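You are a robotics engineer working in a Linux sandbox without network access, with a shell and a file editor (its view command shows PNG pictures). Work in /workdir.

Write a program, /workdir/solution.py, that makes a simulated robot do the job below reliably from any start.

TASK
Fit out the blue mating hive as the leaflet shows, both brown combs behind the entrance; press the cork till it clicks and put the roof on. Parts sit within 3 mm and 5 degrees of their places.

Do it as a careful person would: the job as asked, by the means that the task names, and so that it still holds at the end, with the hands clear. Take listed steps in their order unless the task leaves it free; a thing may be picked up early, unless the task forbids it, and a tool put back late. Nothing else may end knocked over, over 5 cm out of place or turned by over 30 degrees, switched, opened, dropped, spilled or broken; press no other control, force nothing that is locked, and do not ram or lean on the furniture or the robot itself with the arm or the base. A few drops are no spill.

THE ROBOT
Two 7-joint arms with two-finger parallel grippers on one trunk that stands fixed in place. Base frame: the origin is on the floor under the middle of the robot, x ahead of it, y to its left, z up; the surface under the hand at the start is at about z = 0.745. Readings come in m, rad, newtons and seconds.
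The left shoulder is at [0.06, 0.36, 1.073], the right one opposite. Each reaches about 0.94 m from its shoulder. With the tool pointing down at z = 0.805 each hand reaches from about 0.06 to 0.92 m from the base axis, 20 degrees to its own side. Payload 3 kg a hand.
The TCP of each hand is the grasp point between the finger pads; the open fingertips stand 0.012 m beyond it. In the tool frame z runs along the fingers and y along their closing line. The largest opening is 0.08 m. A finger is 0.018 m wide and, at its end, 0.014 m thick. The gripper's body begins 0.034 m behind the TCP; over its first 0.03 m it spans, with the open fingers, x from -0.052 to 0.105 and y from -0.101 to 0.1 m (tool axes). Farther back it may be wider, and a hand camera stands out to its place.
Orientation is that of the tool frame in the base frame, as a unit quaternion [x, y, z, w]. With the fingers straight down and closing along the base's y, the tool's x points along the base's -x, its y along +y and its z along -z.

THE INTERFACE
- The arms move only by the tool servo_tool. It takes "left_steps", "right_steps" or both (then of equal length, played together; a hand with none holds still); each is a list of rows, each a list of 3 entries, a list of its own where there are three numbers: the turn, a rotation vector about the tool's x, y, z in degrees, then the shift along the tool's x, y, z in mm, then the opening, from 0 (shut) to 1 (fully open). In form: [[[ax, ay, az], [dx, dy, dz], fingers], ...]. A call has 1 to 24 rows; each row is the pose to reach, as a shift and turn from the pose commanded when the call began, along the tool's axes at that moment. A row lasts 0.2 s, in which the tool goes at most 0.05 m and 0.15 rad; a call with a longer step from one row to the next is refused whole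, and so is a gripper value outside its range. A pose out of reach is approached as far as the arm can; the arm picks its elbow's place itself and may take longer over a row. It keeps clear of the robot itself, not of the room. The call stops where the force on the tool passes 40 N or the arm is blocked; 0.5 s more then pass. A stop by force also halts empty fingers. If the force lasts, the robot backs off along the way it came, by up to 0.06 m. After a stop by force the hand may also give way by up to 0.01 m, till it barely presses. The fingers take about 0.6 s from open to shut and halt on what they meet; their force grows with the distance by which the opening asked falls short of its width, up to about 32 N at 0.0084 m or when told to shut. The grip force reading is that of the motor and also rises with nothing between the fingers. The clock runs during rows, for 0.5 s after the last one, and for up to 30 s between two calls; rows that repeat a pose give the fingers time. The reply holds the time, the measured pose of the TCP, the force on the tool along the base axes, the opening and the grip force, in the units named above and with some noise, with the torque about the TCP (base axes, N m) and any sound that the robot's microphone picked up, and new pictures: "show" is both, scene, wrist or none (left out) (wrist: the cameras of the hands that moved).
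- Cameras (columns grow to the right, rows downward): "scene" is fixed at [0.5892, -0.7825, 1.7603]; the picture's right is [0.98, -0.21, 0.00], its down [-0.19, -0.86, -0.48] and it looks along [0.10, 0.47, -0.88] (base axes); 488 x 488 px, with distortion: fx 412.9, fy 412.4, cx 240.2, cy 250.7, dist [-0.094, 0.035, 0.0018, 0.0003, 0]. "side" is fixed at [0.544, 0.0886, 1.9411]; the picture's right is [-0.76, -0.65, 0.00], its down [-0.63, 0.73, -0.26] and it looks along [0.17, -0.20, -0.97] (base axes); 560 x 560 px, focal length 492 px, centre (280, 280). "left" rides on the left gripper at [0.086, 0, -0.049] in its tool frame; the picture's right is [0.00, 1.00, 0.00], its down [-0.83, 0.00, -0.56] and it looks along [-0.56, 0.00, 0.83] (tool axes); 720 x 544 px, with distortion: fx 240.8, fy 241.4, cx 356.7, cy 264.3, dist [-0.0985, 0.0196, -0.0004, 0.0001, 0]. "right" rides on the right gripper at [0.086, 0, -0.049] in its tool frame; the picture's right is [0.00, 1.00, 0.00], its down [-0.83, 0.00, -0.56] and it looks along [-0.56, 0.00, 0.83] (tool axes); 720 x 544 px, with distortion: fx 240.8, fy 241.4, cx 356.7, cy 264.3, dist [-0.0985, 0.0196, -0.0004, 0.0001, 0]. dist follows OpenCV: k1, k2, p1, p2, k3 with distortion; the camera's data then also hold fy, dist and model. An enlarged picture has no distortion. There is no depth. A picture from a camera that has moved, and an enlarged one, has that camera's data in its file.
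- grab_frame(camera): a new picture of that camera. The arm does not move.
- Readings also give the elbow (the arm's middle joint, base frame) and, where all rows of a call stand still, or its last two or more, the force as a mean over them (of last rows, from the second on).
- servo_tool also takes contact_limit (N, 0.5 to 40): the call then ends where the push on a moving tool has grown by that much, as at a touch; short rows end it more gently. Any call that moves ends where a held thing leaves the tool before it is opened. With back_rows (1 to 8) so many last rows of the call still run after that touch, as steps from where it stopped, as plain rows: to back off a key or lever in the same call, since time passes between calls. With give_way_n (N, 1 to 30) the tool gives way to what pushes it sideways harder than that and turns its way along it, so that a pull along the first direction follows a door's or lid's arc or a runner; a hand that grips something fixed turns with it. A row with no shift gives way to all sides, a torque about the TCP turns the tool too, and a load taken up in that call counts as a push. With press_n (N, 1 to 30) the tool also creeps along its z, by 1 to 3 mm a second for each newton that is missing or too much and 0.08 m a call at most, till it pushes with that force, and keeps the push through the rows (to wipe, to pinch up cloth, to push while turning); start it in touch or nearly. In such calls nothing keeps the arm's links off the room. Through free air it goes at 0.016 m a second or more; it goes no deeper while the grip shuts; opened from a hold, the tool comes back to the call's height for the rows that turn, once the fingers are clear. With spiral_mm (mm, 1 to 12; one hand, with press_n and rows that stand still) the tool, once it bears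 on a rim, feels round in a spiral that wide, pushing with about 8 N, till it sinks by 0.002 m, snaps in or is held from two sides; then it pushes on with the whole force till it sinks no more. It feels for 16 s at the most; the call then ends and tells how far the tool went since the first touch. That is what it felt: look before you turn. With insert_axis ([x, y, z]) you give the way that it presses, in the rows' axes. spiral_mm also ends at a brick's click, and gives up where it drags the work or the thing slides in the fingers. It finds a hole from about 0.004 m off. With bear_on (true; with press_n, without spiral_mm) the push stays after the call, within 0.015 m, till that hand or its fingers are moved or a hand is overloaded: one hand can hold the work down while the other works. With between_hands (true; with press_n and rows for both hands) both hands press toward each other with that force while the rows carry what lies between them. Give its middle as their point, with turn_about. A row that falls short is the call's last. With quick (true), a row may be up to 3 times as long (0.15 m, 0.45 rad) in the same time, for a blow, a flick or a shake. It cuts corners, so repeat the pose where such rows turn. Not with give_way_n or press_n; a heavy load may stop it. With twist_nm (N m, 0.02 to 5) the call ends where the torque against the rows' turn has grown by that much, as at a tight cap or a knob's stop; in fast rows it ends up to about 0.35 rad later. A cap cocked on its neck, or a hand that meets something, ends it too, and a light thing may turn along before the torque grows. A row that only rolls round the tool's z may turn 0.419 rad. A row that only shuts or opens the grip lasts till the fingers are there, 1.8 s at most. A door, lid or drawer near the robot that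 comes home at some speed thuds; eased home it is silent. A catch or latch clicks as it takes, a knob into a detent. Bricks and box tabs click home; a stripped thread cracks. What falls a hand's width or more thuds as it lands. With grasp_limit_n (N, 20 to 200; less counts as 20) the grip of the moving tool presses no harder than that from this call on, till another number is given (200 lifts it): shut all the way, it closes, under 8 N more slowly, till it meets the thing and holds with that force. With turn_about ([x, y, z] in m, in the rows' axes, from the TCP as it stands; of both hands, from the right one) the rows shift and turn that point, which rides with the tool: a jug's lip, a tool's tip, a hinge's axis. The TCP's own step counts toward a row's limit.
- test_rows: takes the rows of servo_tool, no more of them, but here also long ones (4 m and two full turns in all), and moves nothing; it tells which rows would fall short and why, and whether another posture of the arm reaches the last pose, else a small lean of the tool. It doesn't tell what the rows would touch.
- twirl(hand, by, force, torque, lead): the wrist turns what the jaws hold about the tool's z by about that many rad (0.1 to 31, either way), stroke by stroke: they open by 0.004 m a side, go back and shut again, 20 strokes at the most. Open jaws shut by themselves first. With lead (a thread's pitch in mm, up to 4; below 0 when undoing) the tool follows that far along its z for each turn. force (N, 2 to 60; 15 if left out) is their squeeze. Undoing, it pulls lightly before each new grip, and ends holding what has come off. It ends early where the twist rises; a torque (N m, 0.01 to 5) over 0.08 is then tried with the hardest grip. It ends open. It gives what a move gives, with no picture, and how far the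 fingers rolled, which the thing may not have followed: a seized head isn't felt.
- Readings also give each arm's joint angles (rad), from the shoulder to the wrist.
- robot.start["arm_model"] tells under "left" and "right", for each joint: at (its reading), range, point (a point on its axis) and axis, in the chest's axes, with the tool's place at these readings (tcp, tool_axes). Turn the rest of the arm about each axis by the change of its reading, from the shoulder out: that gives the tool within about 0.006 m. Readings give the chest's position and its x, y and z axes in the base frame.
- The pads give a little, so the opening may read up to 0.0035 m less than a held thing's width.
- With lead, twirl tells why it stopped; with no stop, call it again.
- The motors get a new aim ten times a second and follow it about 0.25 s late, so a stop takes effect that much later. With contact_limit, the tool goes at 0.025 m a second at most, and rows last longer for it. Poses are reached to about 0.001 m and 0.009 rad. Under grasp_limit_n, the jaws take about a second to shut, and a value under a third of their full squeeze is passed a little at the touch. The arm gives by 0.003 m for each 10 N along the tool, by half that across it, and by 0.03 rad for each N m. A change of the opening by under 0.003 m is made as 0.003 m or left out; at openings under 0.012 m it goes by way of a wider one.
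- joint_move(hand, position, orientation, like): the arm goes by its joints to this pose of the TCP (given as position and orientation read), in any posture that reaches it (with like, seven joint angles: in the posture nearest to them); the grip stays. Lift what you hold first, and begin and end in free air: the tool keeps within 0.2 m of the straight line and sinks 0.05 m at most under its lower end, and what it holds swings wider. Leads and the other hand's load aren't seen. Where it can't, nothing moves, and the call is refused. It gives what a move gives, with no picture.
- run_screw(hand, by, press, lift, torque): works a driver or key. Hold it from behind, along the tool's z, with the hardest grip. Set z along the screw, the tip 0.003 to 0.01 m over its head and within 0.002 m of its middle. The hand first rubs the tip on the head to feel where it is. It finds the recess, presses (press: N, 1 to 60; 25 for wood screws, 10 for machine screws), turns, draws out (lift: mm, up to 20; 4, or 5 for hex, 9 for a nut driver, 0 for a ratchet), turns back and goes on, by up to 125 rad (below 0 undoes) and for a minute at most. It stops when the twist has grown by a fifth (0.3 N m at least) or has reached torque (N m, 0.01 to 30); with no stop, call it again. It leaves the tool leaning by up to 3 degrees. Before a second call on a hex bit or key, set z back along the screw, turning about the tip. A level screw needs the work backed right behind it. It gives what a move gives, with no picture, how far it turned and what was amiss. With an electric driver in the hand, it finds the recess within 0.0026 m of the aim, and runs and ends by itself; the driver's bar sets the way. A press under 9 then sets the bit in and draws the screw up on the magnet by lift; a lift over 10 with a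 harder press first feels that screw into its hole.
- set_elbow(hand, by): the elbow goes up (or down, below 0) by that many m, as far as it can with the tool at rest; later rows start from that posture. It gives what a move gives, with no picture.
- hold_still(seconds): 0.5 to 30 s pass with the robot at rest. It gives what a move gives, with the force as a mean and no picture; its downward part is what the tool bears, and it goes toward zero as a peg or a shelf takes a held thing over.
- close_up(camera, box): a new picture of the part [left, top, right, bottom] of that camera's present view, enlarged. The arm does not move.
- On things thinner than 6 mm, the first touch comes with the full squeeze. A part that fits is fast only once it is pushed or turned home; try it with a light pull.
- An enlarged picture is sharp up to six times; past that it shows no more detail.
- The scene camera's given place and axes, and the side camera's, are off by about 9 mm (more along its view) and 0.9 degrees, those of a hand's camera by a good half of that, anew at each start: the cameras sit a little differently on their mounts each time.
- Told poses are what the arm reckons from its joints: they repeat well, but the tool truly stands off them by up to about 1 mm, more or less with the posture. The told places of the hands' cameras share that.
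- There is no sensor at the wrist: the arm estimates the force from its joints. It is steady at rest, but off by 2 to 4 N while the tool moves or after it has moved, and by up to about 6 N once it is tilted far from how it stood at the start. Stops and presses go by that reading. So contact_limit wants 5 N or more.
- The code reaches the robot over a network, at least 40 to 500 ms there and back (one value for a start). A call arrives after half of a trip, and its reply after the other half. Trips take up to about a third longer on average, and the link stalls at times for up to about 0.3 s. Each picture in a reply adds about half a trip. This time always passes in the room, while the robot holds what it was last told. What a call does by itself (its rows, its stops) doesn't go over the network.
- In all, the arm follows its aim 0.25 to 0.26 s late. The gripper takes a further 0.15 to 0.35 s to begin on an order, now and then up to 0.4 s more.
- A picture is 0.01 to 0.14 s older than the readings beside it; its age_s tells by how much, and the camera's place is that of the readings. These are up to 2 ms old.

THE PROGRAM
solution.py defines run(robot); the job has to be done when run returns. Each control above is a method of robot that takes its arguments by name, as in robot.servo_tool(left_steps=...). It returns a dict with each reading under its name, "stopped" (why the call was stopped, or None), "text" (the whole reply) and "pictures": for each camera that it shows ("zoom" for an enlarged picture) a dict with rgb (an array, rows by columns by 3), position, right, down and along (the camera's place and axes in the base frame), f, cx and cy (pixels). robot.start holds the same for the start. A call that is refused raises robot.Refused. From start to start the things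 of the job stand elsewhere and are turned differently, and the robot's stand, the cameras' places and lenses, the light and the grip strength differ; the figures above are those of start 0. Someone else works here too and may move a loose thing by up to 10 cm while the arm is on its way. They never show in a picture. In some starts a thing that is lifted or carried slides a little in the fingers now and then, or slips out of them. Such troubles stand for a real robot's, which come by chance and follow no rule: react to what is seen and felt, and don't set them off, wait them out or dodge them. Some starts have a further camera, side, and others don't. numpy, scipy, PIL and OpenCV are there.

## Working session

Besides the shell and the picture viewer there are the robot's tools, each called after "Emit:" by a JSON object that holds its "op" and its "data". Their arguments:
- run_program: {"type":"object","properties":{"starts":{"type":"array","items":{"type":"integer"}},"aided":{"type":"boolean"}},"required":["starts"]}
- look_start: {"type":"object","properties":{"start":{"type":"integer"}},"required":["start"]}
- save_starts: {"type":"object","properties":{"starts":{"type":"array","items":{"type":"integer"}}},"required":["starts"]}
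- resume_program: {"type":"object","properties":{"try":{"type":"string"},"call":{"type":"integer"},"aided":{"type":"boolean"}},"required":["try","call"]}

Start 0 reads:
time_s: 0.0
left_position: [0.6332, 0.1181, 1.0382]
left_orientation: [0.001, 1.0, 0.0, 0.0]
left_ft_force: [0.0, 0.0, 0.0]
left_wrist_torque: [0.0, 0.0, 0.0]
left_width: 0.0799
left_finger_force: 0.0
left_joint angles: [0.323, 0.25, 0.082, 1.826, -0.023, 1.066, 0.414]
left_elbow: [0.208, 0.303, 1.359]
right_position: [0.5566, -0.3796, 1.038]
right_orientation: [0.0, 1.0, 0.0, 0.0]
right_ft_force: [0.0, 0.0, 0.0]
right_wrist_torque: [0.0, 0.0, 0.0]
right_width: 0.0799
right_finger_force: 0.0
right_joint angles: [-0.056, -0.112, 0.016, 2.29, 0.002, 0.965, -0.04]
right_elbow: [0.107, -0.3609, 1.3957]
chest position: [0.0001, -0.0002, 1.0731]
chest axes: [[1.0, -0.0004, 0.0], [0.0004, 1.0, 0.0], [0.0, 0.0, 1.0]]
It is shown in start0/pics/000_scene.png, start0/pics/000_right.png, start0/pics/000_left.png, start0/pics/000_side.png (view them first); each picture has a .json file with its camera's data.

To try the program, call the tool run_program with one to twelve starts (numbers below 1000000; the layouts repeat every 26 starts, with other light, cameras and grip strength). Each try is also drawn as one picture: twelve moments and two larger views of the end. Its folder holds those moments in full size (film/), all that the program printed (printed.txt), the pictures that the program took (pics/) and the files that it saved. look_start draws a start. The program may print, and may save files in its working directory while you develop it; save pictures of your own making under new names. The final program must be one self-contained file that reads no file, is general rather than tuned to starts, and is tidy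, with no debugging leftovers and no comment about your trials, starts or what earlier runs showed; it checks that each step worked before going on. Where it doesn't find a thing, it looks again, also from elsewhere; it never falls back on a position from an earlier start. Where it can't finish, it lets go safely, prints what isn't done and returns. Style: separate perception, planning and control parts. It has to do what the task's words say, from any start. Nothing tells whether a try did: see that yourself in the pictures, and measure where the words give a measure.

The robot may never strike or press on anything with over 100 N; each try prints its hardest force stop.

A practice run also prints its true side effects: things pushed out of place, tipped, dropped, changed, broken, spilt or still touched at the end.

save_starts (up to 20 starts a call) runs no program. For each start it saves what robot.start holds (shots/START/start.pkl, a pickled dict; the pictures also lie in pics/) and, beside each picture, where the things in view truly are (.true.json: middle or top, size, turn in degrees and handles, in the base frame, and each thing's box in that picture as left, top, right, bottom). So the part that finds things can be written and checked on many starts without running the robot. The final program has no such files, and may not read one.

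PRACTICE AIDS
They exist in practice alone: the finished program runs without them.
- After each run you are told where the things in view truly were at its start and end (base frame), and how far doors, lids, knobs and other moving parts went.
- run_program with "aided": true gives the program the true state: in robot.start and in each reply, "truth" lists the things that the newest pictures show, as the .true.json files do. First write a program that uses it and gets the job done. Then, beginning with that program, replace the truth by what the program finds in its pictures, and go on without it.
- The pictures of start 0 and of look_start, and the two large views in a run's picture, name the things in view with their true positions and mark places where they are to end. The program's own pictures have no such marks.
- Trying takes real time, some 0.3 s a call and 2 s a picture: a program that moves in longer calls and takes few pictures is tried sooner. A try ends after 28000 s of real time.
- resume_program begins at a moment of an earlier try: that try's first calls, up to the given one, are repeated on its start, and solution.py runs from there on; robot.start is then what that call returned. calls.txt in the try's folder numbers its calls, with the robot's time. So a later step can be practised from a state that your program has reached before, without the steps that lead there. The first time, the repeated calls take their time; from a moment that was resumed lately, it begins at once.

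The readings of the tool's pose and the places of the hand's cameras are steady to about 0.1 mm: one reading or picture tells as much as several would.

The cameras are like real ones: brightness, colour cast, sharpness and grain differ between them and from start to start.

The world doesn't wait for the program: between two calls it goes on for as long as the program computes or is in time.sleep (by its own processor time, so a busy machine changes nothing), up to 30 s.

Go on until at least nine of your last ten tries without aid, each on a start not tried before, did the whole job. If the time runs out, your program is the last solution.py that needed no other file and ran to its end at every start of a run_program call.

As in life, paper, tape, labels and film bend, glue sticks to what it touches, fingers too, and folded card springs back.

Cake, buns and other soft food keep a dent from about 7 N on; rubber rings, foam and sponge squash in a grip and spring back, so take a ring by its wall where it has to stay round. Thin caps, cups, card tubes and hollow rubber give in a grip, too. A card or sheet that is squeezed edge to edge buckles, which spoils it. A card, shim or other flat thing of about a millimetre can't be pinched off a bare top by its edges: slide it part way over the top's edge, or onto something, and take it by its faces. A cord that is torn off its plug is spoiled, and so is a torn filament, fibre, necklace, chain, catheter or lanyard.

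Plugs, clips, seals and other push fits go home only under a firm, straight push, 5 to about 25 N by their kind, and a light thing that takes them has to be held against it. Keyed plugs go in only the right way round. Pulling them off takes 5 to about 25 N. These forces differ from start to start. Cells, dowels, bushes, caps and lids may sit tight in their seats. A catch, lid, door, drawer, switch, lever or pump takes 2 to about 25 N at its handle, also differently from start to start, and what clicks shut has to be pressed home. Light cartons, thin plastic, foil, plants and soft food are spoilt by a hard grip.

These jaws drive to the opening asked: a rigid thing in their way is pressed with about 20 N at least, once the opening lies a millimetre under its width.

```bash
cd /workdir; ls -laR . | head -50; cat start0/pics/*.json; nproc; free -g
```

```text
.:
total 16
drwxr-xr-x  4 agent agent 4096 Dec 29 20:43 .
drwxr-xr-x 22 root  root  4096 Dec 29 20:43 ..
drwxr-xr-x  2 agent agent 4096 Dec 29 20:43 pics
drwxr-xr-x  3 agent agent 4096 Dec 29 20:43 start0

./pics:
total 8
drwxr-xr-x 2 agent agent 4096 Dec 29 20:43 .
drwxr-xr-x 4 agent agent 4096 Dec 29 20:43 ..

./start0:
total 12
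drwxr-xr-x 3 agent agent 4096 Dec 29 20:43 .
drwxr-xr-x 4 agent agent 4096 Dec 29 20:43 ..
drwxr-xr-x 2 agent agent 4096 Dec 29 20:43 pics

./start0/pics:
total 2076
drwxr-xr-x 2 agent agent   4096 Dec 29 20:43 .
drwxr-xr-x 3 agent agent   4096 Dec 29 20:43 ..
-rw-r--r-- 1 agent agent    275 Jan  1  1970 000_left.json
-rw-r--r-- 1 agent agent 536979 Jan  1  1970 000_left.png
-rw-r--r-- 1 agent agent    273 Jan  1  1970 000_right.json
-rw-r--r-- 1 agent agent 621033 Jan  1  1970 000_right.png
-rw-r--r-- 1 agent agent    275 Jan  1  1970 000_scene.json
-rw-r--r-- 1 agent agent 370163 Jan  1  1970 000_scene.png
-rw-r--r-- 1 agent agent    198 Jan  1  1970 000_side.json
-rw-r--r-- 1 agent agent 563675 Jan  1  1970 000_side.png
{"position": [0.548, 0.1178, 1.0866], "right": [0.0013, 1.0, -0.0006], "down": [0.8274, -0.0008, 0.5616], "along": [0.5616, -0.0012, -0.8274], "f": 240.8, "cx": 356.7, "cy": 264.3, "fy": 241.4, "dist": [-0.0985, 0.0196, -0.0004, 0.0001, 0], "model": "radial", "age_s": 0.024}{"position": [0.4701, -0.38, 1.0864], "right": [0.0006, 1.0, -0.0005], "down": [0.8278, -0.0003, 0.561], "along": [0.561, -0.0008, -0.8278], "f": 240.8, "cx": 356.7, "cy": 264.3, "fy": 241.4, "dist": [-0.0985, 0.0196, -0.0004, 0.0001, 0], "model": "radial", "age_s": 0.023}{"position": [0.5892, -0.7825, 1.7603], "right": [0.9767, -0.2144, 0.0], "down": [-0.1878, -0.8555, -0.4825], "along": [0.1035, 0.4713, -0.8759], "f": 412.9, "cx": 240.2, "cy": 250.7, "fy": 412.4, "dist": [-0.094, 0.035, 0.0018, 0.0003, 0], "model": "radial", "age_s": 0.076}{"position": [0.544, 0.0886, 1.9411], "right": [-0.7557, -0.6549, 0.0], "down": [-0.6321, 0.7294, -0.2616], "along": [0.1713, -0.1977, -0.9652], "f": 492.4, "cx": 280.0, "cy": 280.0, "age_s": 0.116}2
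               total        used        free      shared  buff/cache   available
Mem:               3           0           3           0           0           3
Swap:              0           0           0
```

View /workdir/start0/pics/000_scene.png

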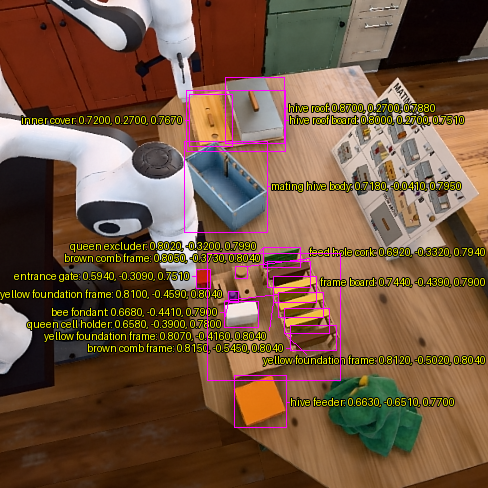

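View /workdir/start0/pics/000_right.png

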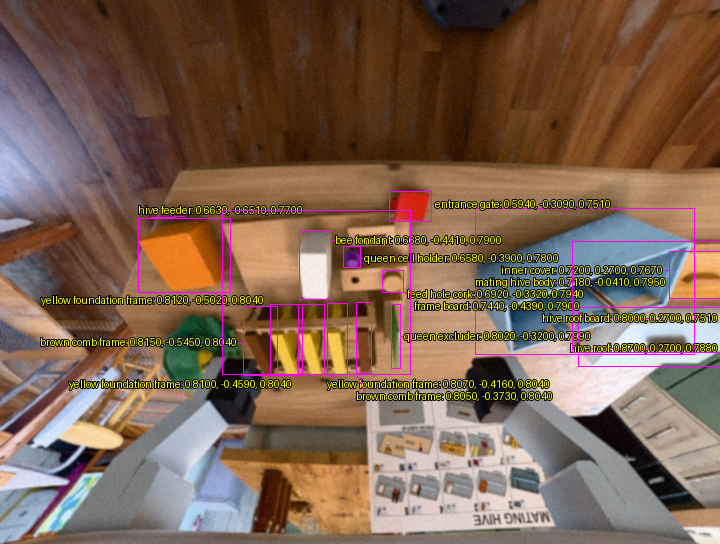

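View /workdir/start0/pics/000_left.png

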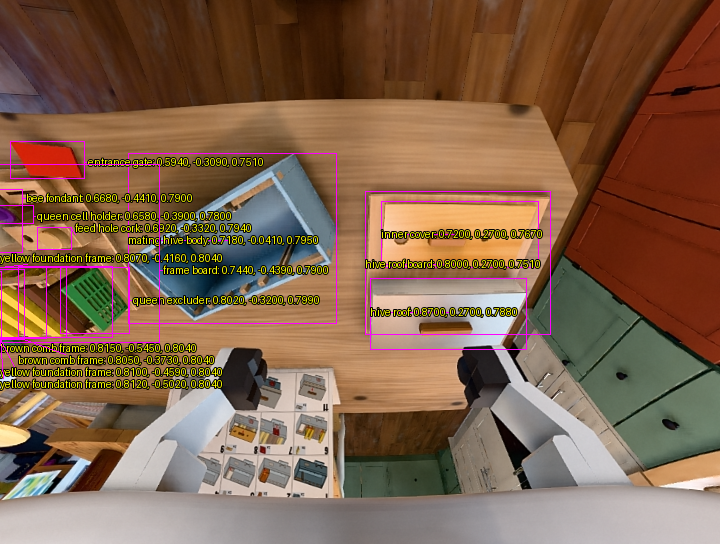

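View /workdir/start0/pics/000_side.png

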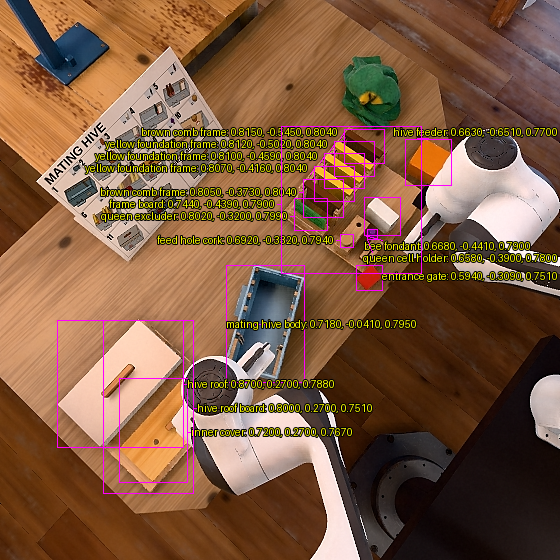

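Emit:
{"op": "save_starts", "data": {"starts": [0,1,2,3,4,5,6,7,8,9,10,11,12]}}

```text
shots/0: start.pkl, pics/000_scene.true.json, pics/000_right.true.json, pics/000_left.true.json, pics/000_side.true.json
shots/1: start.pkl, pics/000_scene.true.json, pics/000_right.true.json, pics/000_left.true.json, pics/000_side.true.json
shots/2: start.pkl, pics/000_scene.true.json, pics/000_right.true.json, pics/000_left.true.json, pics/000_side.true.json
shots/3: start.pkl, pics/000_scene.true.json, pics/000_right.true.json, pics/000_left.true.json, pics/000_side.true.json
shots/4: start.pkl, pics/000_scene.true.json, pics/000_right.true.json, pics/000_left.true.json, pics/000_side.true.json
shots/5: start.pkl, pics/000_scene.true.json, pics/000_right.true.json, pics/000_left.true.json, pics/000_side.true.json
shots/6: start.pkl, pics/000_scene.true.json, pics/000_right.true.json, pics/000_left.true.json, pics/000_side.true.json
shots/7: start.pkl, pics/000_scene.true.json, pics/000_right.true.json, pics/000_left.true.json, pics/000_side.true.json
shots/8: start.pkl, pics/000_scene.true.json, pics/000_right.true.json, pics/000_left.true.json, pics/000_side.true.json
shots/9: start.pkl, pics/000_scene.true.json, pics/000_right.true.json, pics/000_left.true.json, pics/000_side.true.json
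shots/10: start.pkl, pics/000_scene.true.json, pics/000_right.true.json, pics/000_left.true.json, pics/000_side.true.json
shots/11: start.pkl, pics/000_scene.true.json, pics/000_right.true.json, pics/000_left.true.json, pics/000_side.true.json
shots/12: start.pkl, pics/000_scene.true.json, pics/000_right.true.json, pics/000_left.true.json, pics/000_side.true.json
```

```bash
cd /workdir; ls -R shots | head -40; cat shots/0/pics/*scene*.true.json; python3 -V; pip list 2>/dev/null
```

```text
shots:
0
1
10
11
12
2
3
4
5
6
7
8
9

shots/0:
pics
start.pkl

shots/0/pics:
000_left.json
000_left.png
000_left.true.json
000_right.json
000_right.png
000_right.true.json
000_scene.json
000_scene.png
000_scene.true.json
000_side.json
000_side.png
000_side.true.json

shots/1:
pics
start.pkl

shots/1/pics:
000_left.json
000_left.png
{"time_s": 0.0, "things": [{"name": "mating hive body", "centre": [0.718, -0.041, 0.795], "size": [0.238, 0.145, 0.1], "yaw": 115.0, "tilt": 0, "foot_top_z": [0.745, 0.845], "box": [184, 141, 267, 232]}, {"name": "yellow foundation frame", "centre": [0.807, -0.416, 0.804], "size": [0.018, 0.107, 0.078], "yaw": -87.0, "tilt": 0, "foot_top_z": [0.765, 0.843], "box": [273, 276, 316, 302]}, {"name": "brown comb frame", "centre": [0.815, -0.545, 0.804], "size": [0.018, 0.107, 0.078], "yaw": -87.0, "tilt": 0, "foot_top_z": [0.765, 0.843], "box": [290, 325, 336, 350]}, {"name": "brown comb frame", "centre": [0.805, -0.373, 0.804], "size": [0.018, 0.107, 0.078], "yaw": -87.0, "tilt": 0, "foot_top_z": [0.765, 0.843], "box": [267, 261, 310, 287]}, {"name": "yellow foundation frame", "centre": [0.81, -0.459, 0.804], "size": [0.018, 0.107, 0.078], "yaw": -87.0, "tilt": 0, "foot_top_z": [0.765, 0.843], "box": [278, 292, 323, 317]}, {"name": "yellow foundation frame", "centre":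 [0.812, -0.502, 0.804], "size": [0.018, 0.107, 0.078], "yaw": -87.0, "tilt": 0, "foot_top_z": [0.765, 0.843], "box": [284, 308, 329, 333]}, {"name": "queen excluder", "centre": [0.802, -0.32, 0.799], "size": [0.004, 0.094, 0.084], "yaw": -87.0, "tilt": 0, "foot_top_z": [0.757, 0.841], "box": [263, 247, 300, 267]}, {"name": "hive feeder", "centre": [0.663, -0.651, 0.77], "size": [0.05, 0.093, 0.084], "yaw": 127.0, "tilt": 90, "foot_top_z": [0.745, 0.795], "box": [234, 375, 286, 427]}, {"name": "bee fondant", "centre": [0.668, -0.441, 0.79], "size": [0.036, 0.078, 0.066], "yaw": -93.0, "tilt": 0, "foot_top_z": [0.757, 0.823], "box": [224, 301, 258, 327]}, {"name": "entrance gate", "centre": [0.594, -0.309, 0.751], "size": [0.04, 0.021, 0.052], "yaw": -9.0, "tilt": 66, "foot_top_z": [0.729, 0.772], "box": [196, 269, 210, 288]}, {"name": "inner cover", "centre": [0.72, 0.27, 0.767], "size": [0.226, 0.107, 0.02], "yaw": -90.0, "tilt": 0, "foot_top_z": [0.757, 0.777], "box": [189, 94, 232, 146]}, {"name": "queen cell holder", "centre": [0.658, -0.39, 0.78], "size": [0.024, 0.023, 0.047], "yaw": -64.0, "tilt": 0, "foot_top_z": [0.757, 0.804], "box": [228, 291, 238, 302]}, {"name": "hive roof", "centre": [0.87, 0.27, 0.788], "size": [0.256, 0.138, 0.063], "yaw": -90.0, "tilt": 0, "foot_top_z": [0.757, 0.82], "box": [225, 77, 284, 143]}, {"name": "feed hole cork", "centre": [0.692, -0.332, 0.794], "size": [0.03, 0.029, 0.026], "yaw": -87.0, "tilt": 0, "foot_top_z": [0.781, 0.806], "box": [235, 266, 247, 278]}, {"name": "frame board", "centre": [0.744, -0.439, 0.79], "size": [0.28, 0.27, 0.09], "yaw": -87.0, "tilt": 0, "foot_top_z": [0.745, 0.835], "box": [207, 253, 340, 380]}, {"name": "hive roof board", "centre": [0.8, 0.27, 0.751], "size": [0.27, 0.29, 0.012], "yaw": -90.0, "tilt":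 0, "foot_top_z": [0.745, 0.757], "box": [186, 90, 285, 151]}]}Python 3.13.15
```

```bash
cd /workdir; cat > solution.py <<'EOF'
import numpy as np
from PIL import Image
def run(robot):
    print({k:(v if k not in('pictures','text') else None) for k,v in robot.start.items()})
    print(robot.start['text'])
    for cam,box in [('side',[30,40,230,270]),('side',[90,50,210,170]),('side',[40,120,160,260]),('side',[100,110,220,230]),('scene',[325,70,488,250]),('scene',[175,135,275,235]),('scene',[195,240,345,390]),('side',[215,255,325,385])]:
        r=robot.close_up(camera=cam,box=box)
        print(r['text'], {k:(v if k!='rgb' else v.shape) for k,v in r['pictures']['zoom'].items()})
EOF
python3 -c "
import pickle
d=pickle.load(open('shots/0/start.pkl','rb'))
for k,v in d.items():
    if k=='pictures':
        for c,p in v.items(): print(c,{a:(b if a!='rgb' else b.shape) for a,b in p.items()})
    else: print(k,v)
"
python3 -c "
import numpy,scipy,cv2,PIL;print(numpy.__version__,scipy.__version__,cv2.__version__,PIL.__version__)
import matplotlib"
```

```text
stopped None
text time_s: 0.0
left_position: [0.6332, 0.1181, 1.0382]
left_orientation: [0.001, 1.0, 0.0, 0.0]
left_ft_force: [0.0, 0.0, 0.0]
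left_wrist_torque: [0.0, 0.0, 0.0]
left_width: 0.0799
left_finger_force: 0.0
left_joint angles: [0.323, 0.25, 0.082, 1.826, -0.023, 1.066, 0.414]
left_elbow: [0.208, 0.303, 1.359]
right_position: [0.5566, -0.3796, 1.038]
right_orientation: [0.0, 1.0, 0.0, 0.0]
right_ft_force: [0.0, 0.0, 0.0]
right_wrist_torque: [0.0, 0.0, 0.0]
right_width: 0.0799
right_finger_force: 0.0
right_joint angles: [-0.056, -0.112, 0.016, 2.29, 0.002, 0.965, -0.04]
right_elbow: [0.107, -0.3609, 1.3957]
chest position: [0.0001, -0.0002, 1.0731]
chest axes: [[1.0, -0.0004, 0.0], [0.0004, 1.0, 0.0], [0.0, 0.0, 1.0]]
time_s 0.0
left_position [0.6332, 0.1181, 1.0382]
left_orientation [0.001, 1.0, 0.0, 0.0]
left_ft_force [0.0, 0.0, 0.0]
left_wrist_torque [0.0, 0.0, 0.0]
left_width 0.0799
left_finger_force 0.0
left_joint angles [0.323, 0.25, 0.082, 1.826, -0.023, 1.066, 0.414]
left_elbow [0.208, 0.303, 1.359]
right_position [0.5566, -0.3796, 1.038]
right_orientation [0.0, 1.0, 0.0, 0.0]
right_ft_force [0.0, 0.0, 0.0]
right_wrist_torque [0.0, 0.0, 0.0]
right_width 0.0799
right_finger_force 0.0
right_joint angles [-0.056, -0.112, 0.016, 2.29, 0.002, 0.965, -0.04]
right_elbow [0.107, -0.3609, 1.3957]
chest position [0.0001, -0.0002, 1.0731]
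chest axes [[1.0, -0.0004, 0.0], [0.0004, 1.0, 0.0], [0.0, 0.0, 1.0]]
scene {'position': array([ 0.5892, -0.7825,  1.7603]), 'right': array([ 0.9767, -0.2144,  0.    ]), 'down': array([-0.1878, -0.8555, -0.4825]), 'along': array([ 0.1035,  0.4713, -0.8759]), 'f': 412.9, 'cx': 240.2, 'cy': 250.7, 'fy': 412.4, 'dist': array([-0.094 ,  0.035 ,  0.0018,  0.0003,  0.    ]), 'model': 'radial', 'age_s': 0.076, 'rgb': (488, 488, 3)}
right {'position': array([ 0.4701, -0.38  ,  1.0864]), 'right': array([ 6.e-04,  1.e+00, -5.e-04]), 'down': array([ 8.278e-01, -3.000e-04,  5.610e-01]), 'along': array([ 5.610e-01, -8.000e-04, -8.278e-01]), 'f': 240.8, 'cx': 356.7, 'cy': 264.3, 'fy': 241.4, 'dist': array([-0.0985,  0.0196, -0.0004,  0.0001,  0.    ]), 'model': 'radial', 'age_s': 0.023, 'rgb': (544, 720, 3)}
left {'position': array([0.548 , 0.1178, 1.0866]), 'right': array([ 1.3e-03,  1.0e+00, -6.0e-04]), 'down': array([ 8.274e-01, -8.000e-04,  5.616e-01]), 'along': array([ 0.5616, -0.0012, -0.8274]), 'f': 240.8, 'cx': 356.7, 'cy': 264.3, 'fy': 241.4, 'dist': array([-0.0985,  0.0196, -0.0004,  0.0001,  0.    ]), 'model': 'radial', 'age_s': 0.024, 'rgb': (544, 720, 3)}
side {'position': array([0.544 , 0.0886, 1.9411]), 'right': array([-0.7557, -0.6549,  0.    ]), 'down': array([-0.6321,  0.7294, -0.2616]), 'along': array([ 0.1713, -0.1977, -0.9652]), 'f': 492.4, 'cx': 280.0, 'cy': 280.0, 'age_s': 0.116, 'rgb': (560, 560, 3)}
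arm_model {'left': {'at': [0.32358, 0.25028, 0.08221, 1.82631, -0.02321, 1.06587, 0.41364], 'range': [[-2.86234, 2.86234], [-1.72788, 1.72788], [-2.86234, 2.86234], [0.10472, 3.03687], [-2.86234, 2.86234], [-0.57596, 3.12414], [-3.64774, 2.07694]], 'point': [[0.06, 0.36, 0.0], [0.06, 0.36, 0.0], [0.1342, 0.3351, 0.3062], [0.2076, 0.3034, 0.2858], [0.5525, 0.1538, 0.1722], [0.5525, 0.1538, 0.1722], [0.6331, 0.1184, 0.0652]], 'axis': [[0.0, 0.0, -1.0], [0.3179, 0.9481, 0.0], [-0.2349, 0.0788, -0.9688], [0.3922, 0.9197, -0.0203], [-0.8011, 0.3523, 0.4838], [0.4025, 0.9154, 0.0], [0.0001, 0.0, 1.0]], 'slides': [False, False, False, False, False, False, False], 'tcp': [0.6331, 0.1184, -0.0348], 'tool_axes': [[-1.0, 0.0006, 0.0001], [0.0006, 1.0, 0.0], [-0.0001, 0.0, -1.0]]}, 'right': {'at': [-0.05515, -0.11205, 0.01606, 2.28917, 0.00227, 0.96517, -0.04049], 'range': [[-2.86234, 2.86234], [-1.72788, 1.72788], [-2.86234, 2.86234], [0.10472, 3.03687], [-2.86234, 2.86234], [-0.57596, 3.12414], [-3.64774, 2.07694]], 'point': [[0.06, -0.36, 0.0], [0.06, -0.36, 0.0], [0.0247, -0.3581, 0.314], [0.1066, -0.3613, 0.3232], [0.4689, -0.3758, 0.1722], [0.4689, -0.3758, 0.1722], [0.5568, -0.3793, 0.0651]], 'axis': [[0.0, 0.0, 1.0], [0.0552, 0.9985, 0.0], [-0.1116, 0.0062, 0.9937], [0.0393, 0.9992, -0.0018], [0.821, -0.0333, -0.5699], [0.0406, 0.9992, 0.0], [-0.0007, 0.0001, -1.0]], 'slides': [False, False, False, False, False, False, False], 'tcp': [0.5567, -0.3793, -0.0349], 'tool_axes': [[-1.0, 0.0001, 0.0007], [0.0001, 1.0, 0.0001], [-0.0007, 0.0001, -1.0]]}}
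2.3.5 1.16.1 4.12.0 12.3.0Traceback (most recent call last):
  File "<string>", line 3, in <module>
    import matplotlib
ModuleNotFoundError: No module named 'matplotlib'
```

Emit:
{"op": "run_program", "data": {"starts": [0], "aided": true}}

```text
start 0: the program ran to its end; ended at 2 s after 8 calls; force stops 0; side effects: none; picture: runs/002_start0/film.png
truly, at the start (base frame, m): mating hive body middle [0.718, -0.041, 0.795], turned 115.0 degrees; yellow foundation frame middle [0.807, -0.416, 0.804], turned -87.0 degrees; brown comb frame middle [0.815, -0.545, 0.804], turned -87.0 degrees; brown comb frame middle [0.805, -0.373, 0.804], turned -87.0 degrees; yellow foundation frame middle [0.81, -0.459, 0.804], turned -87.0 degrees; yellow foundation frame middle [0.812, -0.502, 0.804], turned -87.0 degrees; queen excluder middle [0.802, -0.32, 0.799], turned -87.0 degrees; hive feeder middle [0.663, -0.651, 0.77], turned 127.0 degrees; bee fondant middle [0.668, -0.441, 0.79], turned -93.0 degrees; entrance gate middle [0.594, -0.309, 0.751], turned -9.0 degrees; inner cover middle [0.72, 0.27, 0.767], turned -90.0 degrees; queen cell holder middle [0.658, -0.39, 0.78], turned -64.0 degrees; hive roof middle [0.87, 0.27, 0.788], turned -90.0 degrees; feed hole cork middle [0.692, -0.332, 0.794], turned -87.0 degrees; frame board middle [0.744, -0.439, 0.79], turned -87.0 degrees; hive roof board middle [0.8, 0.27, 0.751], turned -90.0 degrees
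truly, at the end (base frame, m): mating hive body middle [0.718, -0.041, 0.795], turned 115.0 degrees; yellow foundation frame middle [0.807, -0.416, 0.804], turned -87.0 degrees; brown comb frame middle [0.815, -0.545, 0.804], turned -87.0 degrees; brown comb frame middle [0.805, -0.373, 0.804], turned -87.0 degrees; yellow foundation frame middle [0.81, -0.459, 0.804], turned -87.0 degrees; yellow foundation frame middle [0.812, -0.502, 0.804], turned -87.0 degrees; queen excluder middle [0.802, -0.32, 0.799], turned -87.0 degrees; hive feeder middle [0.663, -0.651, 0.77], turned 127.0 degrees; bee fondant middle [0.668, -0.441, 0.79], turned -93.0 degrees; entrance gate middle [0.594, -0.309, 0.751], turned -9.0 degrees; inner cover middle [0.72, 0.27, 0.767], turned -90.0 degrees; queen cell holder middle [0.658, -0.39, 0.78], turned -64.0 degrees; hive roof middle [0.87, 0.27, 0.788], turned -90.0 degrees; feed hole cork middle [0.692, -0.332, 0.794], turned -87.0 degrees; frame board middle [0.744, -0.439, 0.79], turned -87.0 degrees; hive roof board middle [0.8, 0.27, 0.751], turned -90.0 degrees
t axes: [[1.0, -0.0004, 0.0], [0.0004, 1.0, 0.0], [0.0, 0.0, 1.0]]
2.44 times; it has an f, cx and cy of its own {'position': array([0.544 , 0.0886, 1.9411]), 'right': array([-0.7557, -0.6549,  0.    ]), 'down': array([-0.6321,  0.7294, -0.2616]), 'along': array([ 0.1713, -0.1977, -0.9652]), 'f': 1199.0, 'cx': 645.2, 'cy': 584.3, 'age_s': 0.103, 'rgb': (560, 560, 3)}
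4.67 times; it has an f, cx and cy of its own {'position': array([0.544 , 0.0886, 1.9411]), 'right': array([-0.7557, -0.6549,  0.    ]), 'down': array([-0.6321,  0.7294, -0.2616]), 'along': array([ 0.1713, -0.1977, -0.9652]), 'f': 2298.1, 'cx': 886.7, 'cy': 1073.3, 'age_s': 0.067, 'rgb': (560, 560, 3)}
4.00 times; it has an f, cx and cy of its own {'position': array([0.544 , 0.0886, 1.9411]), 'right': array([-0.7557, -0.6549,  0.    ]), 'down': array([-0.6321,  0.7294, -0.2616]), 'along': array([ 0.1713, -0.1977, -0.9652]), 'f': 1969.8, 'cx': 1000.0, 'cy': 640.0, 'age_s': 0.088, 'rgb': (560, 560, 3)}
4.67 times; it has an f, cx and cy of its own {'position': array([0.544 , 0.0886, 1.9411]), 'right': array([-0.7557, -0.6549,  0.    ]), 'down': array([-0.6321,  0.7294, -0.2616]), 'along': array([ 0.1713, -0.1977, -0.9652]), 'f': 2298.1, 'cx': 840.0, 'cy': 793.3, 'age_s': 0.119, 'rgb': (560, 560, 3)}
2.58 times; it has an f, cx and cy of its own {'position': array([ 0.5892, -0.7825,  1.7603]), 'right': array([ 0.9767, -0.2144,  0.    ]), 'down': array([-0.1878, -0.8555, -0.4825]), 'along': array([ 0.1035,  0.4713, -0.8759]), 'f': 1064.6, 'cx': -200.4, 'cy': 489.7, 'age_s': 0.1, 'rgb': (488, 488, 3)}
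4.81 times; it has an f, cx and cy of its own {'position': array([ 0.5892, -0.7825,  1.7603]), 'right': array([ 0.9767, -0.2144,  0.    ]), 'down': array([-0.1878, -0.8555, -0.4825]), 'along': array([ 0.1035,  0.4713, -0.8759]), 'f': 1986.2, 'cx': 318.1, 'cy': 563.6, 'age_s': 0.085, 'rgb': (488, 488, 3)}
3.21 times; it has an f, cx and cy of its own {'position': array([ 0.5892, -0.7825,  1.7603]), 'right': array([ 0.9767, -0.2144,  0.    ]), 'down': array([-0.1878, -0.8555, -0.4825]), 'along': array([ 0.1035,  0.4713, -0.8759]), 'f': 1323.4, 'cx': 146.7, 'cy': 34.6, 'age_s': 0.069, 'rgb': (488, 488, 3)}
4.31 times; it has an f, cx and cy of its own {'position': array([0.544 , 0.0886, 1.9411]), 'right': array([-0.7557, -0.6549,  0.    ]), 'down': array([-0.6321,  0.7294, -0.2616]), 'along': array([ 0.1713, -0.1977, -0.9652]), 'f': 2121.3, 'cx': 323.1, 'cy': 107.7, 'age_s': 0.073, 'rgb': (560, 560, 3)}
```

```bash
cd /workdir; ls -R runs/002_start0; cat runs/002_start0/calls.txt
```

```text
runs/002_start0:
calls.txt
film
film.png
pics
printed.txt
solution.py

runs/002_start0/film:
00_0s.png
01_0s.png
02_0s.png
03_0s.png
04_0s.png
05_0s.png
06_2s.png
07_2s.png
08_2s.png
09_2s.png
10_2s.png
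11_2s.png

runs/002_start0/pics:
000_left.json
000_left.png
000_right.json
000_right.png
000_scene.json
000_scene.png
000_side.json
000_side.png
001_zoom.json
001_zoom.png
002_zoom.json
002_zoom.png
003_zoom.json
003_zoom.png
004_zoom.json
004_zoom.png
005_zoom.json
005_zoom.png
006_zoom.json
006_zoom.png
007_zoom.json
007_zoom.png
008_zoom.json
008_zoom.png
1 0.1 s close_up
2 0.3 s close_up
3 0.6 s close_up
4 0.8 s close_up
5 1.0 s close_up
6 1.3 s close_up
7 1.5 s close_up
8 1.8 s close_up
```

View /workdir/runs/002_start0/pics/001_zoom.png

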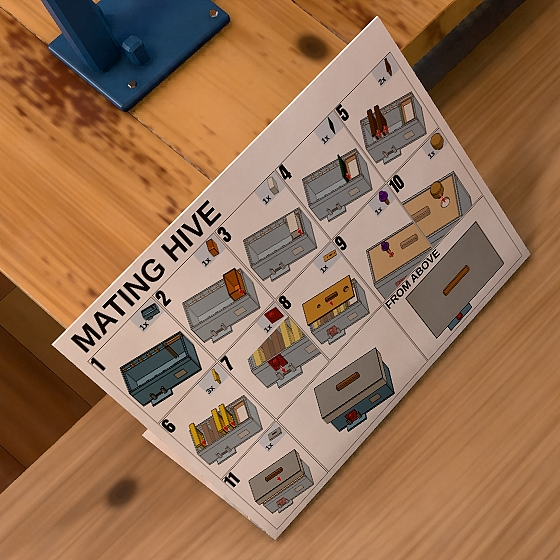

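View /workdir/runs/002_start0/film.png

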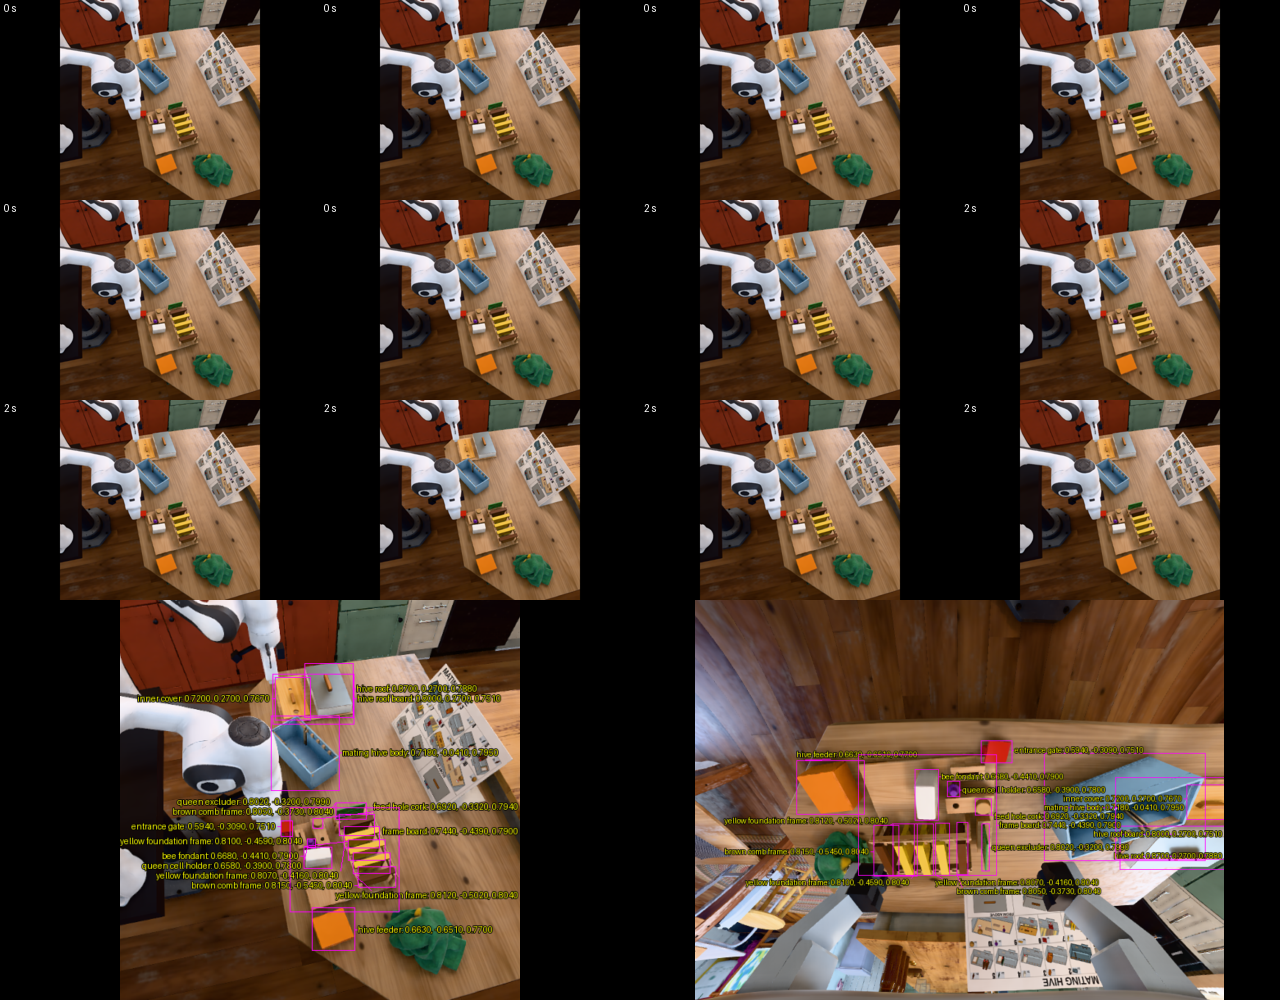

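```bash
cd /workdir; cat > tools_mont.py <<'EOF'
import sys
from PIL import Image, ImageDraw
def mont(paths,out,cols=3,size=None,labels=None):
    ims=[Image.open(p).convert('RGB') if isinstance(p,str) else Image.fromarray(p) for p in paths]
    if size: ims=[i.resize((size,int(i.height*size/i.width)),Image.LANCZOS) for i in ims]
    w=max(i.width for i in ims);h=max(i.height for i in ims)
    rows=(len(ims)+cols-1)//cols
    M=Image.new('RGB',(w*cols,h*rows))
    d=ImageDraw.Draw(M)
    for k,i in enumerate(ims):
        M.paste(i,((k%cols)*w,(k//cols)*h))
        lab=labels[k] if labels else (paths[k][-40:] if isinstance(paths[k],str) else str(k))
        d.text(((k%cols)*w+3,(k//cols)*h+3),lab,fill=(255,255,0))
    M.save(out)
if __name__=='__main__':
    mont(sys.argv[4:],sys.argv[1],int(sys.argv[2]),int(sys.argv[3]) or None)
EOF
mkdir -p v; python3 tools_mont.py v/m.png 4 0 $(for i in 1 2 3 4 5 6 7 8 9 10 11 12; do echo shots/$i/pics/000_scene.png; done)
python3 - <<'EOF'
import json,glob
for s in range(13):
    th={}
    for f in glob.glob(f'shots/{s}/pics/*.true.json'):
        for t in json.load(open(f))['things']:
            th[(t['name'],tuple(t['centre']))]=t
    print('---',s)
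    for k in sorted(th):
        t=th[k];print('  ',t['name'],t['centre'],t['size'],t['yaw'],t['tilt'],t['foot_top_z'],{a:b for a,b in t.items() if a not in('name','centre','size','yaw','tilt','foot_top_z','box')} or '')
    if s==3:break
EOF
```

```text
--- 0
   bee fondant [0.668, -0.441, 0.79] [0.036, 0.078, 0.066] -93.0 0 [0.757, 0.823] 
   brown comb frame [0.805, -0.373, 0.804] [0.018, 0.107, 0.078] -87.0 0 [0.765, 0.843] 
   brown comb frame [0.815, -0.545, 0.804] [0.018, 0.107, 0.078] -87.0 0 [0.765, 0.843] 
   entrance gate [0.594, -0.309, 0.751] [0.04, 0.021, 0.052] -9.0 66 [0.729, 0.772] 
   feed hole cork [0.692, -0.332, 0.794] [0.03, 0.029, 0.026] -87.0 0 [0.781, 0.806] 
   frame board [0.744, -0.439, 0.79] [0.28, 0.27, 0.09] -87.0 0 [0.745, 0.835] 
   hive feeder [0.663, -0.651, 0.77] [0.05, 0.093, 0.084] 127.0 90 [0.745, 0.795] 
   hive roof [0.87, 0.27, 0.788] [0.256, 0.138, 0.063] -90.0 0 [0.757, 0.82] 
   hive roof board [0.8, 0.27, 0.751] [0.27, 0.29, 0.012] -90.0 0 [0.745, 0.757] 
   inner cover [0.72, 0.27, 0.767] [0.226, 0.107, 0.02] -90.0 0 [0.757, 0.777] 
   mating hive body [0.718, -0.041, 0.795] [0.238, 0.145, 0.1] 115.0 0 [0.745, 0.845] 
   queen cell holder [0.658, -0.39, 0.78] [0.024, 0.023, 0.047] -64.0 0 [0.757, 0.804] 
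   queen excluder [0.802, -0.32, 0.799] [0.004, 0.094, 0.084] -87.0 0 [0.757, 0.841] 
   yellow foundation frame [0.807, -0.416, 0.804] [0.018, 0.107, 0.078] -87.0 0 [0.765, 0.843] 
   yellow foundation frame [0.81, -0.459, 0.804] [0.018, 0.107, 0.078] -87.0 0 [0.765, 0.843] 
   yellow foundation frame [0.812, -0.502, 0.804] [0.018, 0.107, 0.078] -87.0 0 [0.765, 0.843] 
--- 1
   bee fondant [0.658, -0.565, 0.79] [0.036, 0.078, 0.066] -90.0 0 [0.757, 0.823] 
   brown comb frame [0.795, -0.655, 0.804] [0.018, 0.107, 0.078] -90.0 0 [0.765, 0.843] 
   brown comb frame [0.795, -0.483, 0.804] [0.018, 0.107, 0.078] -90.0 0 [0.765, 0.843] 
   entrance gate [0.613, -0.462, 0.782] [0.04, 0.021, 0.052] -90.0 4 [0.756, 0.809] 
   feed hole cork [0.685, -0.435, 0.794] [0.03, 0.029, 0.026] -90.0 0 [0.781, 0.806] 
   hive feeder [0.625, -0.663, 0.799] [0.05, 0.093, 0.084] 76.0 0 [0.757, 0.841] 
   hive roof [0.861, 0.108, 0.788] [0.256, 0.138, 0.063] -43.0 0 [0.757, 0.82] 
   inner cover [0.666, 0.03, 0.767] [0.226, 0.107, 0.02] 105.0 0 [0.757, 0.777] 
   mating hive body [0.699, -0.235, 0.795] [0.238, 0.145, 0.1] -14.0 0 [0.745, 0.845] 
   queen cell holder [0.638, -0.518, 0.766] [0.024, 0.023, 0.047] -45.0 74 [0.744, 0.789] 
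   queen excluder [0.795, -0.43, 0.799] [0.004, 0.094, 0.084] -90.0 0 [0.757, 0.841] 
   yellow foundation frame [0.795, -0.612, 0.804] [0.018, 0.107, 0.078] -90.0 0 [0.765, 0.843] 
   yellow foundation frame [0.795, -0.569, 0.804] [0.018, 0.107, 0.078] -90.0 0 [0.765, 0.843] 
   yellow foundation frame [0.795, -0.526, 0.804] [0.018, 0.107, 0.078] -90.0 0 [0.765, 0.843] 
--- 2
   bee fondant [0.654, -0.55, 0.79] [0.036, 0.078, 0.066] -91.0 0 [0.757, 0.823] 
   brown comb frame [0.789, -0.642, 0.804] [0.018, 0.107, 0.078] -91.0 0 [0.765, 0.843] 
   brown comb frame [0.792, -0.47, 0.804] [0.018, 0.107, 0.078] -91.0 0 [0.765, 0.843] 
   entrance gate [0.56, -0.396, 0.758] [0.04, 0.021, 0.052] -7.0 90 [0.735, 0.78] 
   feed hole cork [0.683, -0.42, 0.794] [0.03, 0.029, 0.026] -91.0 0 [0.781, 0.806] 
   frame board [0.726, -0.531, 0.79] [0.28, 0.27, 0.09] -91.0 0 [0.745, 0.835] 
   hive feeder [0.652, -0.63, 0.799] [0.05, 0.093, 0.084] -91.0 0 [0.757, 0.841] 
   hive roof [0.921, 0.078, 0.786] [0.256, 0.138, 0.063] 90.0 5 [0.745, 0.827] 
   inner cover [0.696, 0.098, 0.767] [0.226, 0.107, 0.02] 98.0 0 [0.757, 0.777] 
   mating hive body [0.726, -0.172, 0.795] [0.238, 0.145, 0.1] -107.0 0 [0.745, 0.845] 
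   queen cell holder [0.706, -0.499, 0.784] [0.024, 0.023, 0.047] 143.0 4 [0.76, 0.808] 
   queen excluder [0.793, -0.417, 0.799] [0.004, 0.094, 0.084] -91.0 0 [0.757, 0.841] 
   yellow foundation frame [0.79, -0.599, 0.804] [0.018, 0.107, 0.078] -91.0 0 [0.765, 0.843] 
   yellow foundation frame [0.791, -0.556, 0.804] [0.018, 0.107, 0.078] -91.0 0 [0.765, 0.843] 
   yellow foundation frame [0.791, -0.513, 0.804] [0.018, 0.107, 0.078] -91.0 0 [0.765, 0.843] 
--- 3
   bee fondant [0.645, -0.493, 0.79] [0.036, 0.078, 0.066] -105.0 0 [0.757, 0.823] 
   brown comb frame [0.798, -0.61, 0.804] [0.018, 0.107, 0.078] -91.0 0 [0.765, 0.843] 
   brown comb frame [0.801, -0.438, 0.804] [0.018, 0.107, 0.078] -91.0 0 [0.765, 0.843] 
   entrance gate [0.621, -0.345, 0.757] [0.04, 0.021, 0.052] 0.0 47 [0.732, 0.782] 
   feed hole cork [0.691, -0.388, 0.794] [0.03, 0.029, 0.026] -91.0 0 [0.781, 0.806] 
   hive feeder [0.661, -0.598, 0.799] [0.05, 0.093, 0.084] -91.0 0 [0.757, 0.841] 
   hive roof [0.93, 0.184, 0.788] [0.256, 0.138, 0.063] 39.0 0 [0.757, 0.82] 
   hive roof board [0.8, 0.22, 0.751] [0.27, 0.29, 0.012] -90.0 0 [0.745, 0.757] 
   inner cover [0.69, 0.178, 0.767] [0.226, 0.107, 0.02] 100.0 0 [0.757, 0.777] 
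   mating hive body [0.732, -0.141, 0.795] [0.238, 0.145, 0.1] -47.0 0 [0.745, 0.845] 
   queen cell holder [0.658, -0.428, 0.78] [0.024, 0.023, 0.047] 177.0 0 [0.757, 0.804] 
   queen excluder [0.801, -0.385, 0.799] [0.004, 0.094, 0.084] -91.0 0 [0.757, 0.841] 
   yellow foundation frame [0.799, -0.567, 0.804] [0.018, 0.107, 0.078] -91.0 0 [0.765, 0.843] 
   yellow foundation frame [0.799, -0.524, 0.804] [0.018, 0.107, 0.078] -91.0 0 [0.765, 0.843] 
   yellow foundation frame [0.8, -0.481, 0.804] [0.018, 0.107, 0.078] -91.0 0 [0.765, 0.843] 
```

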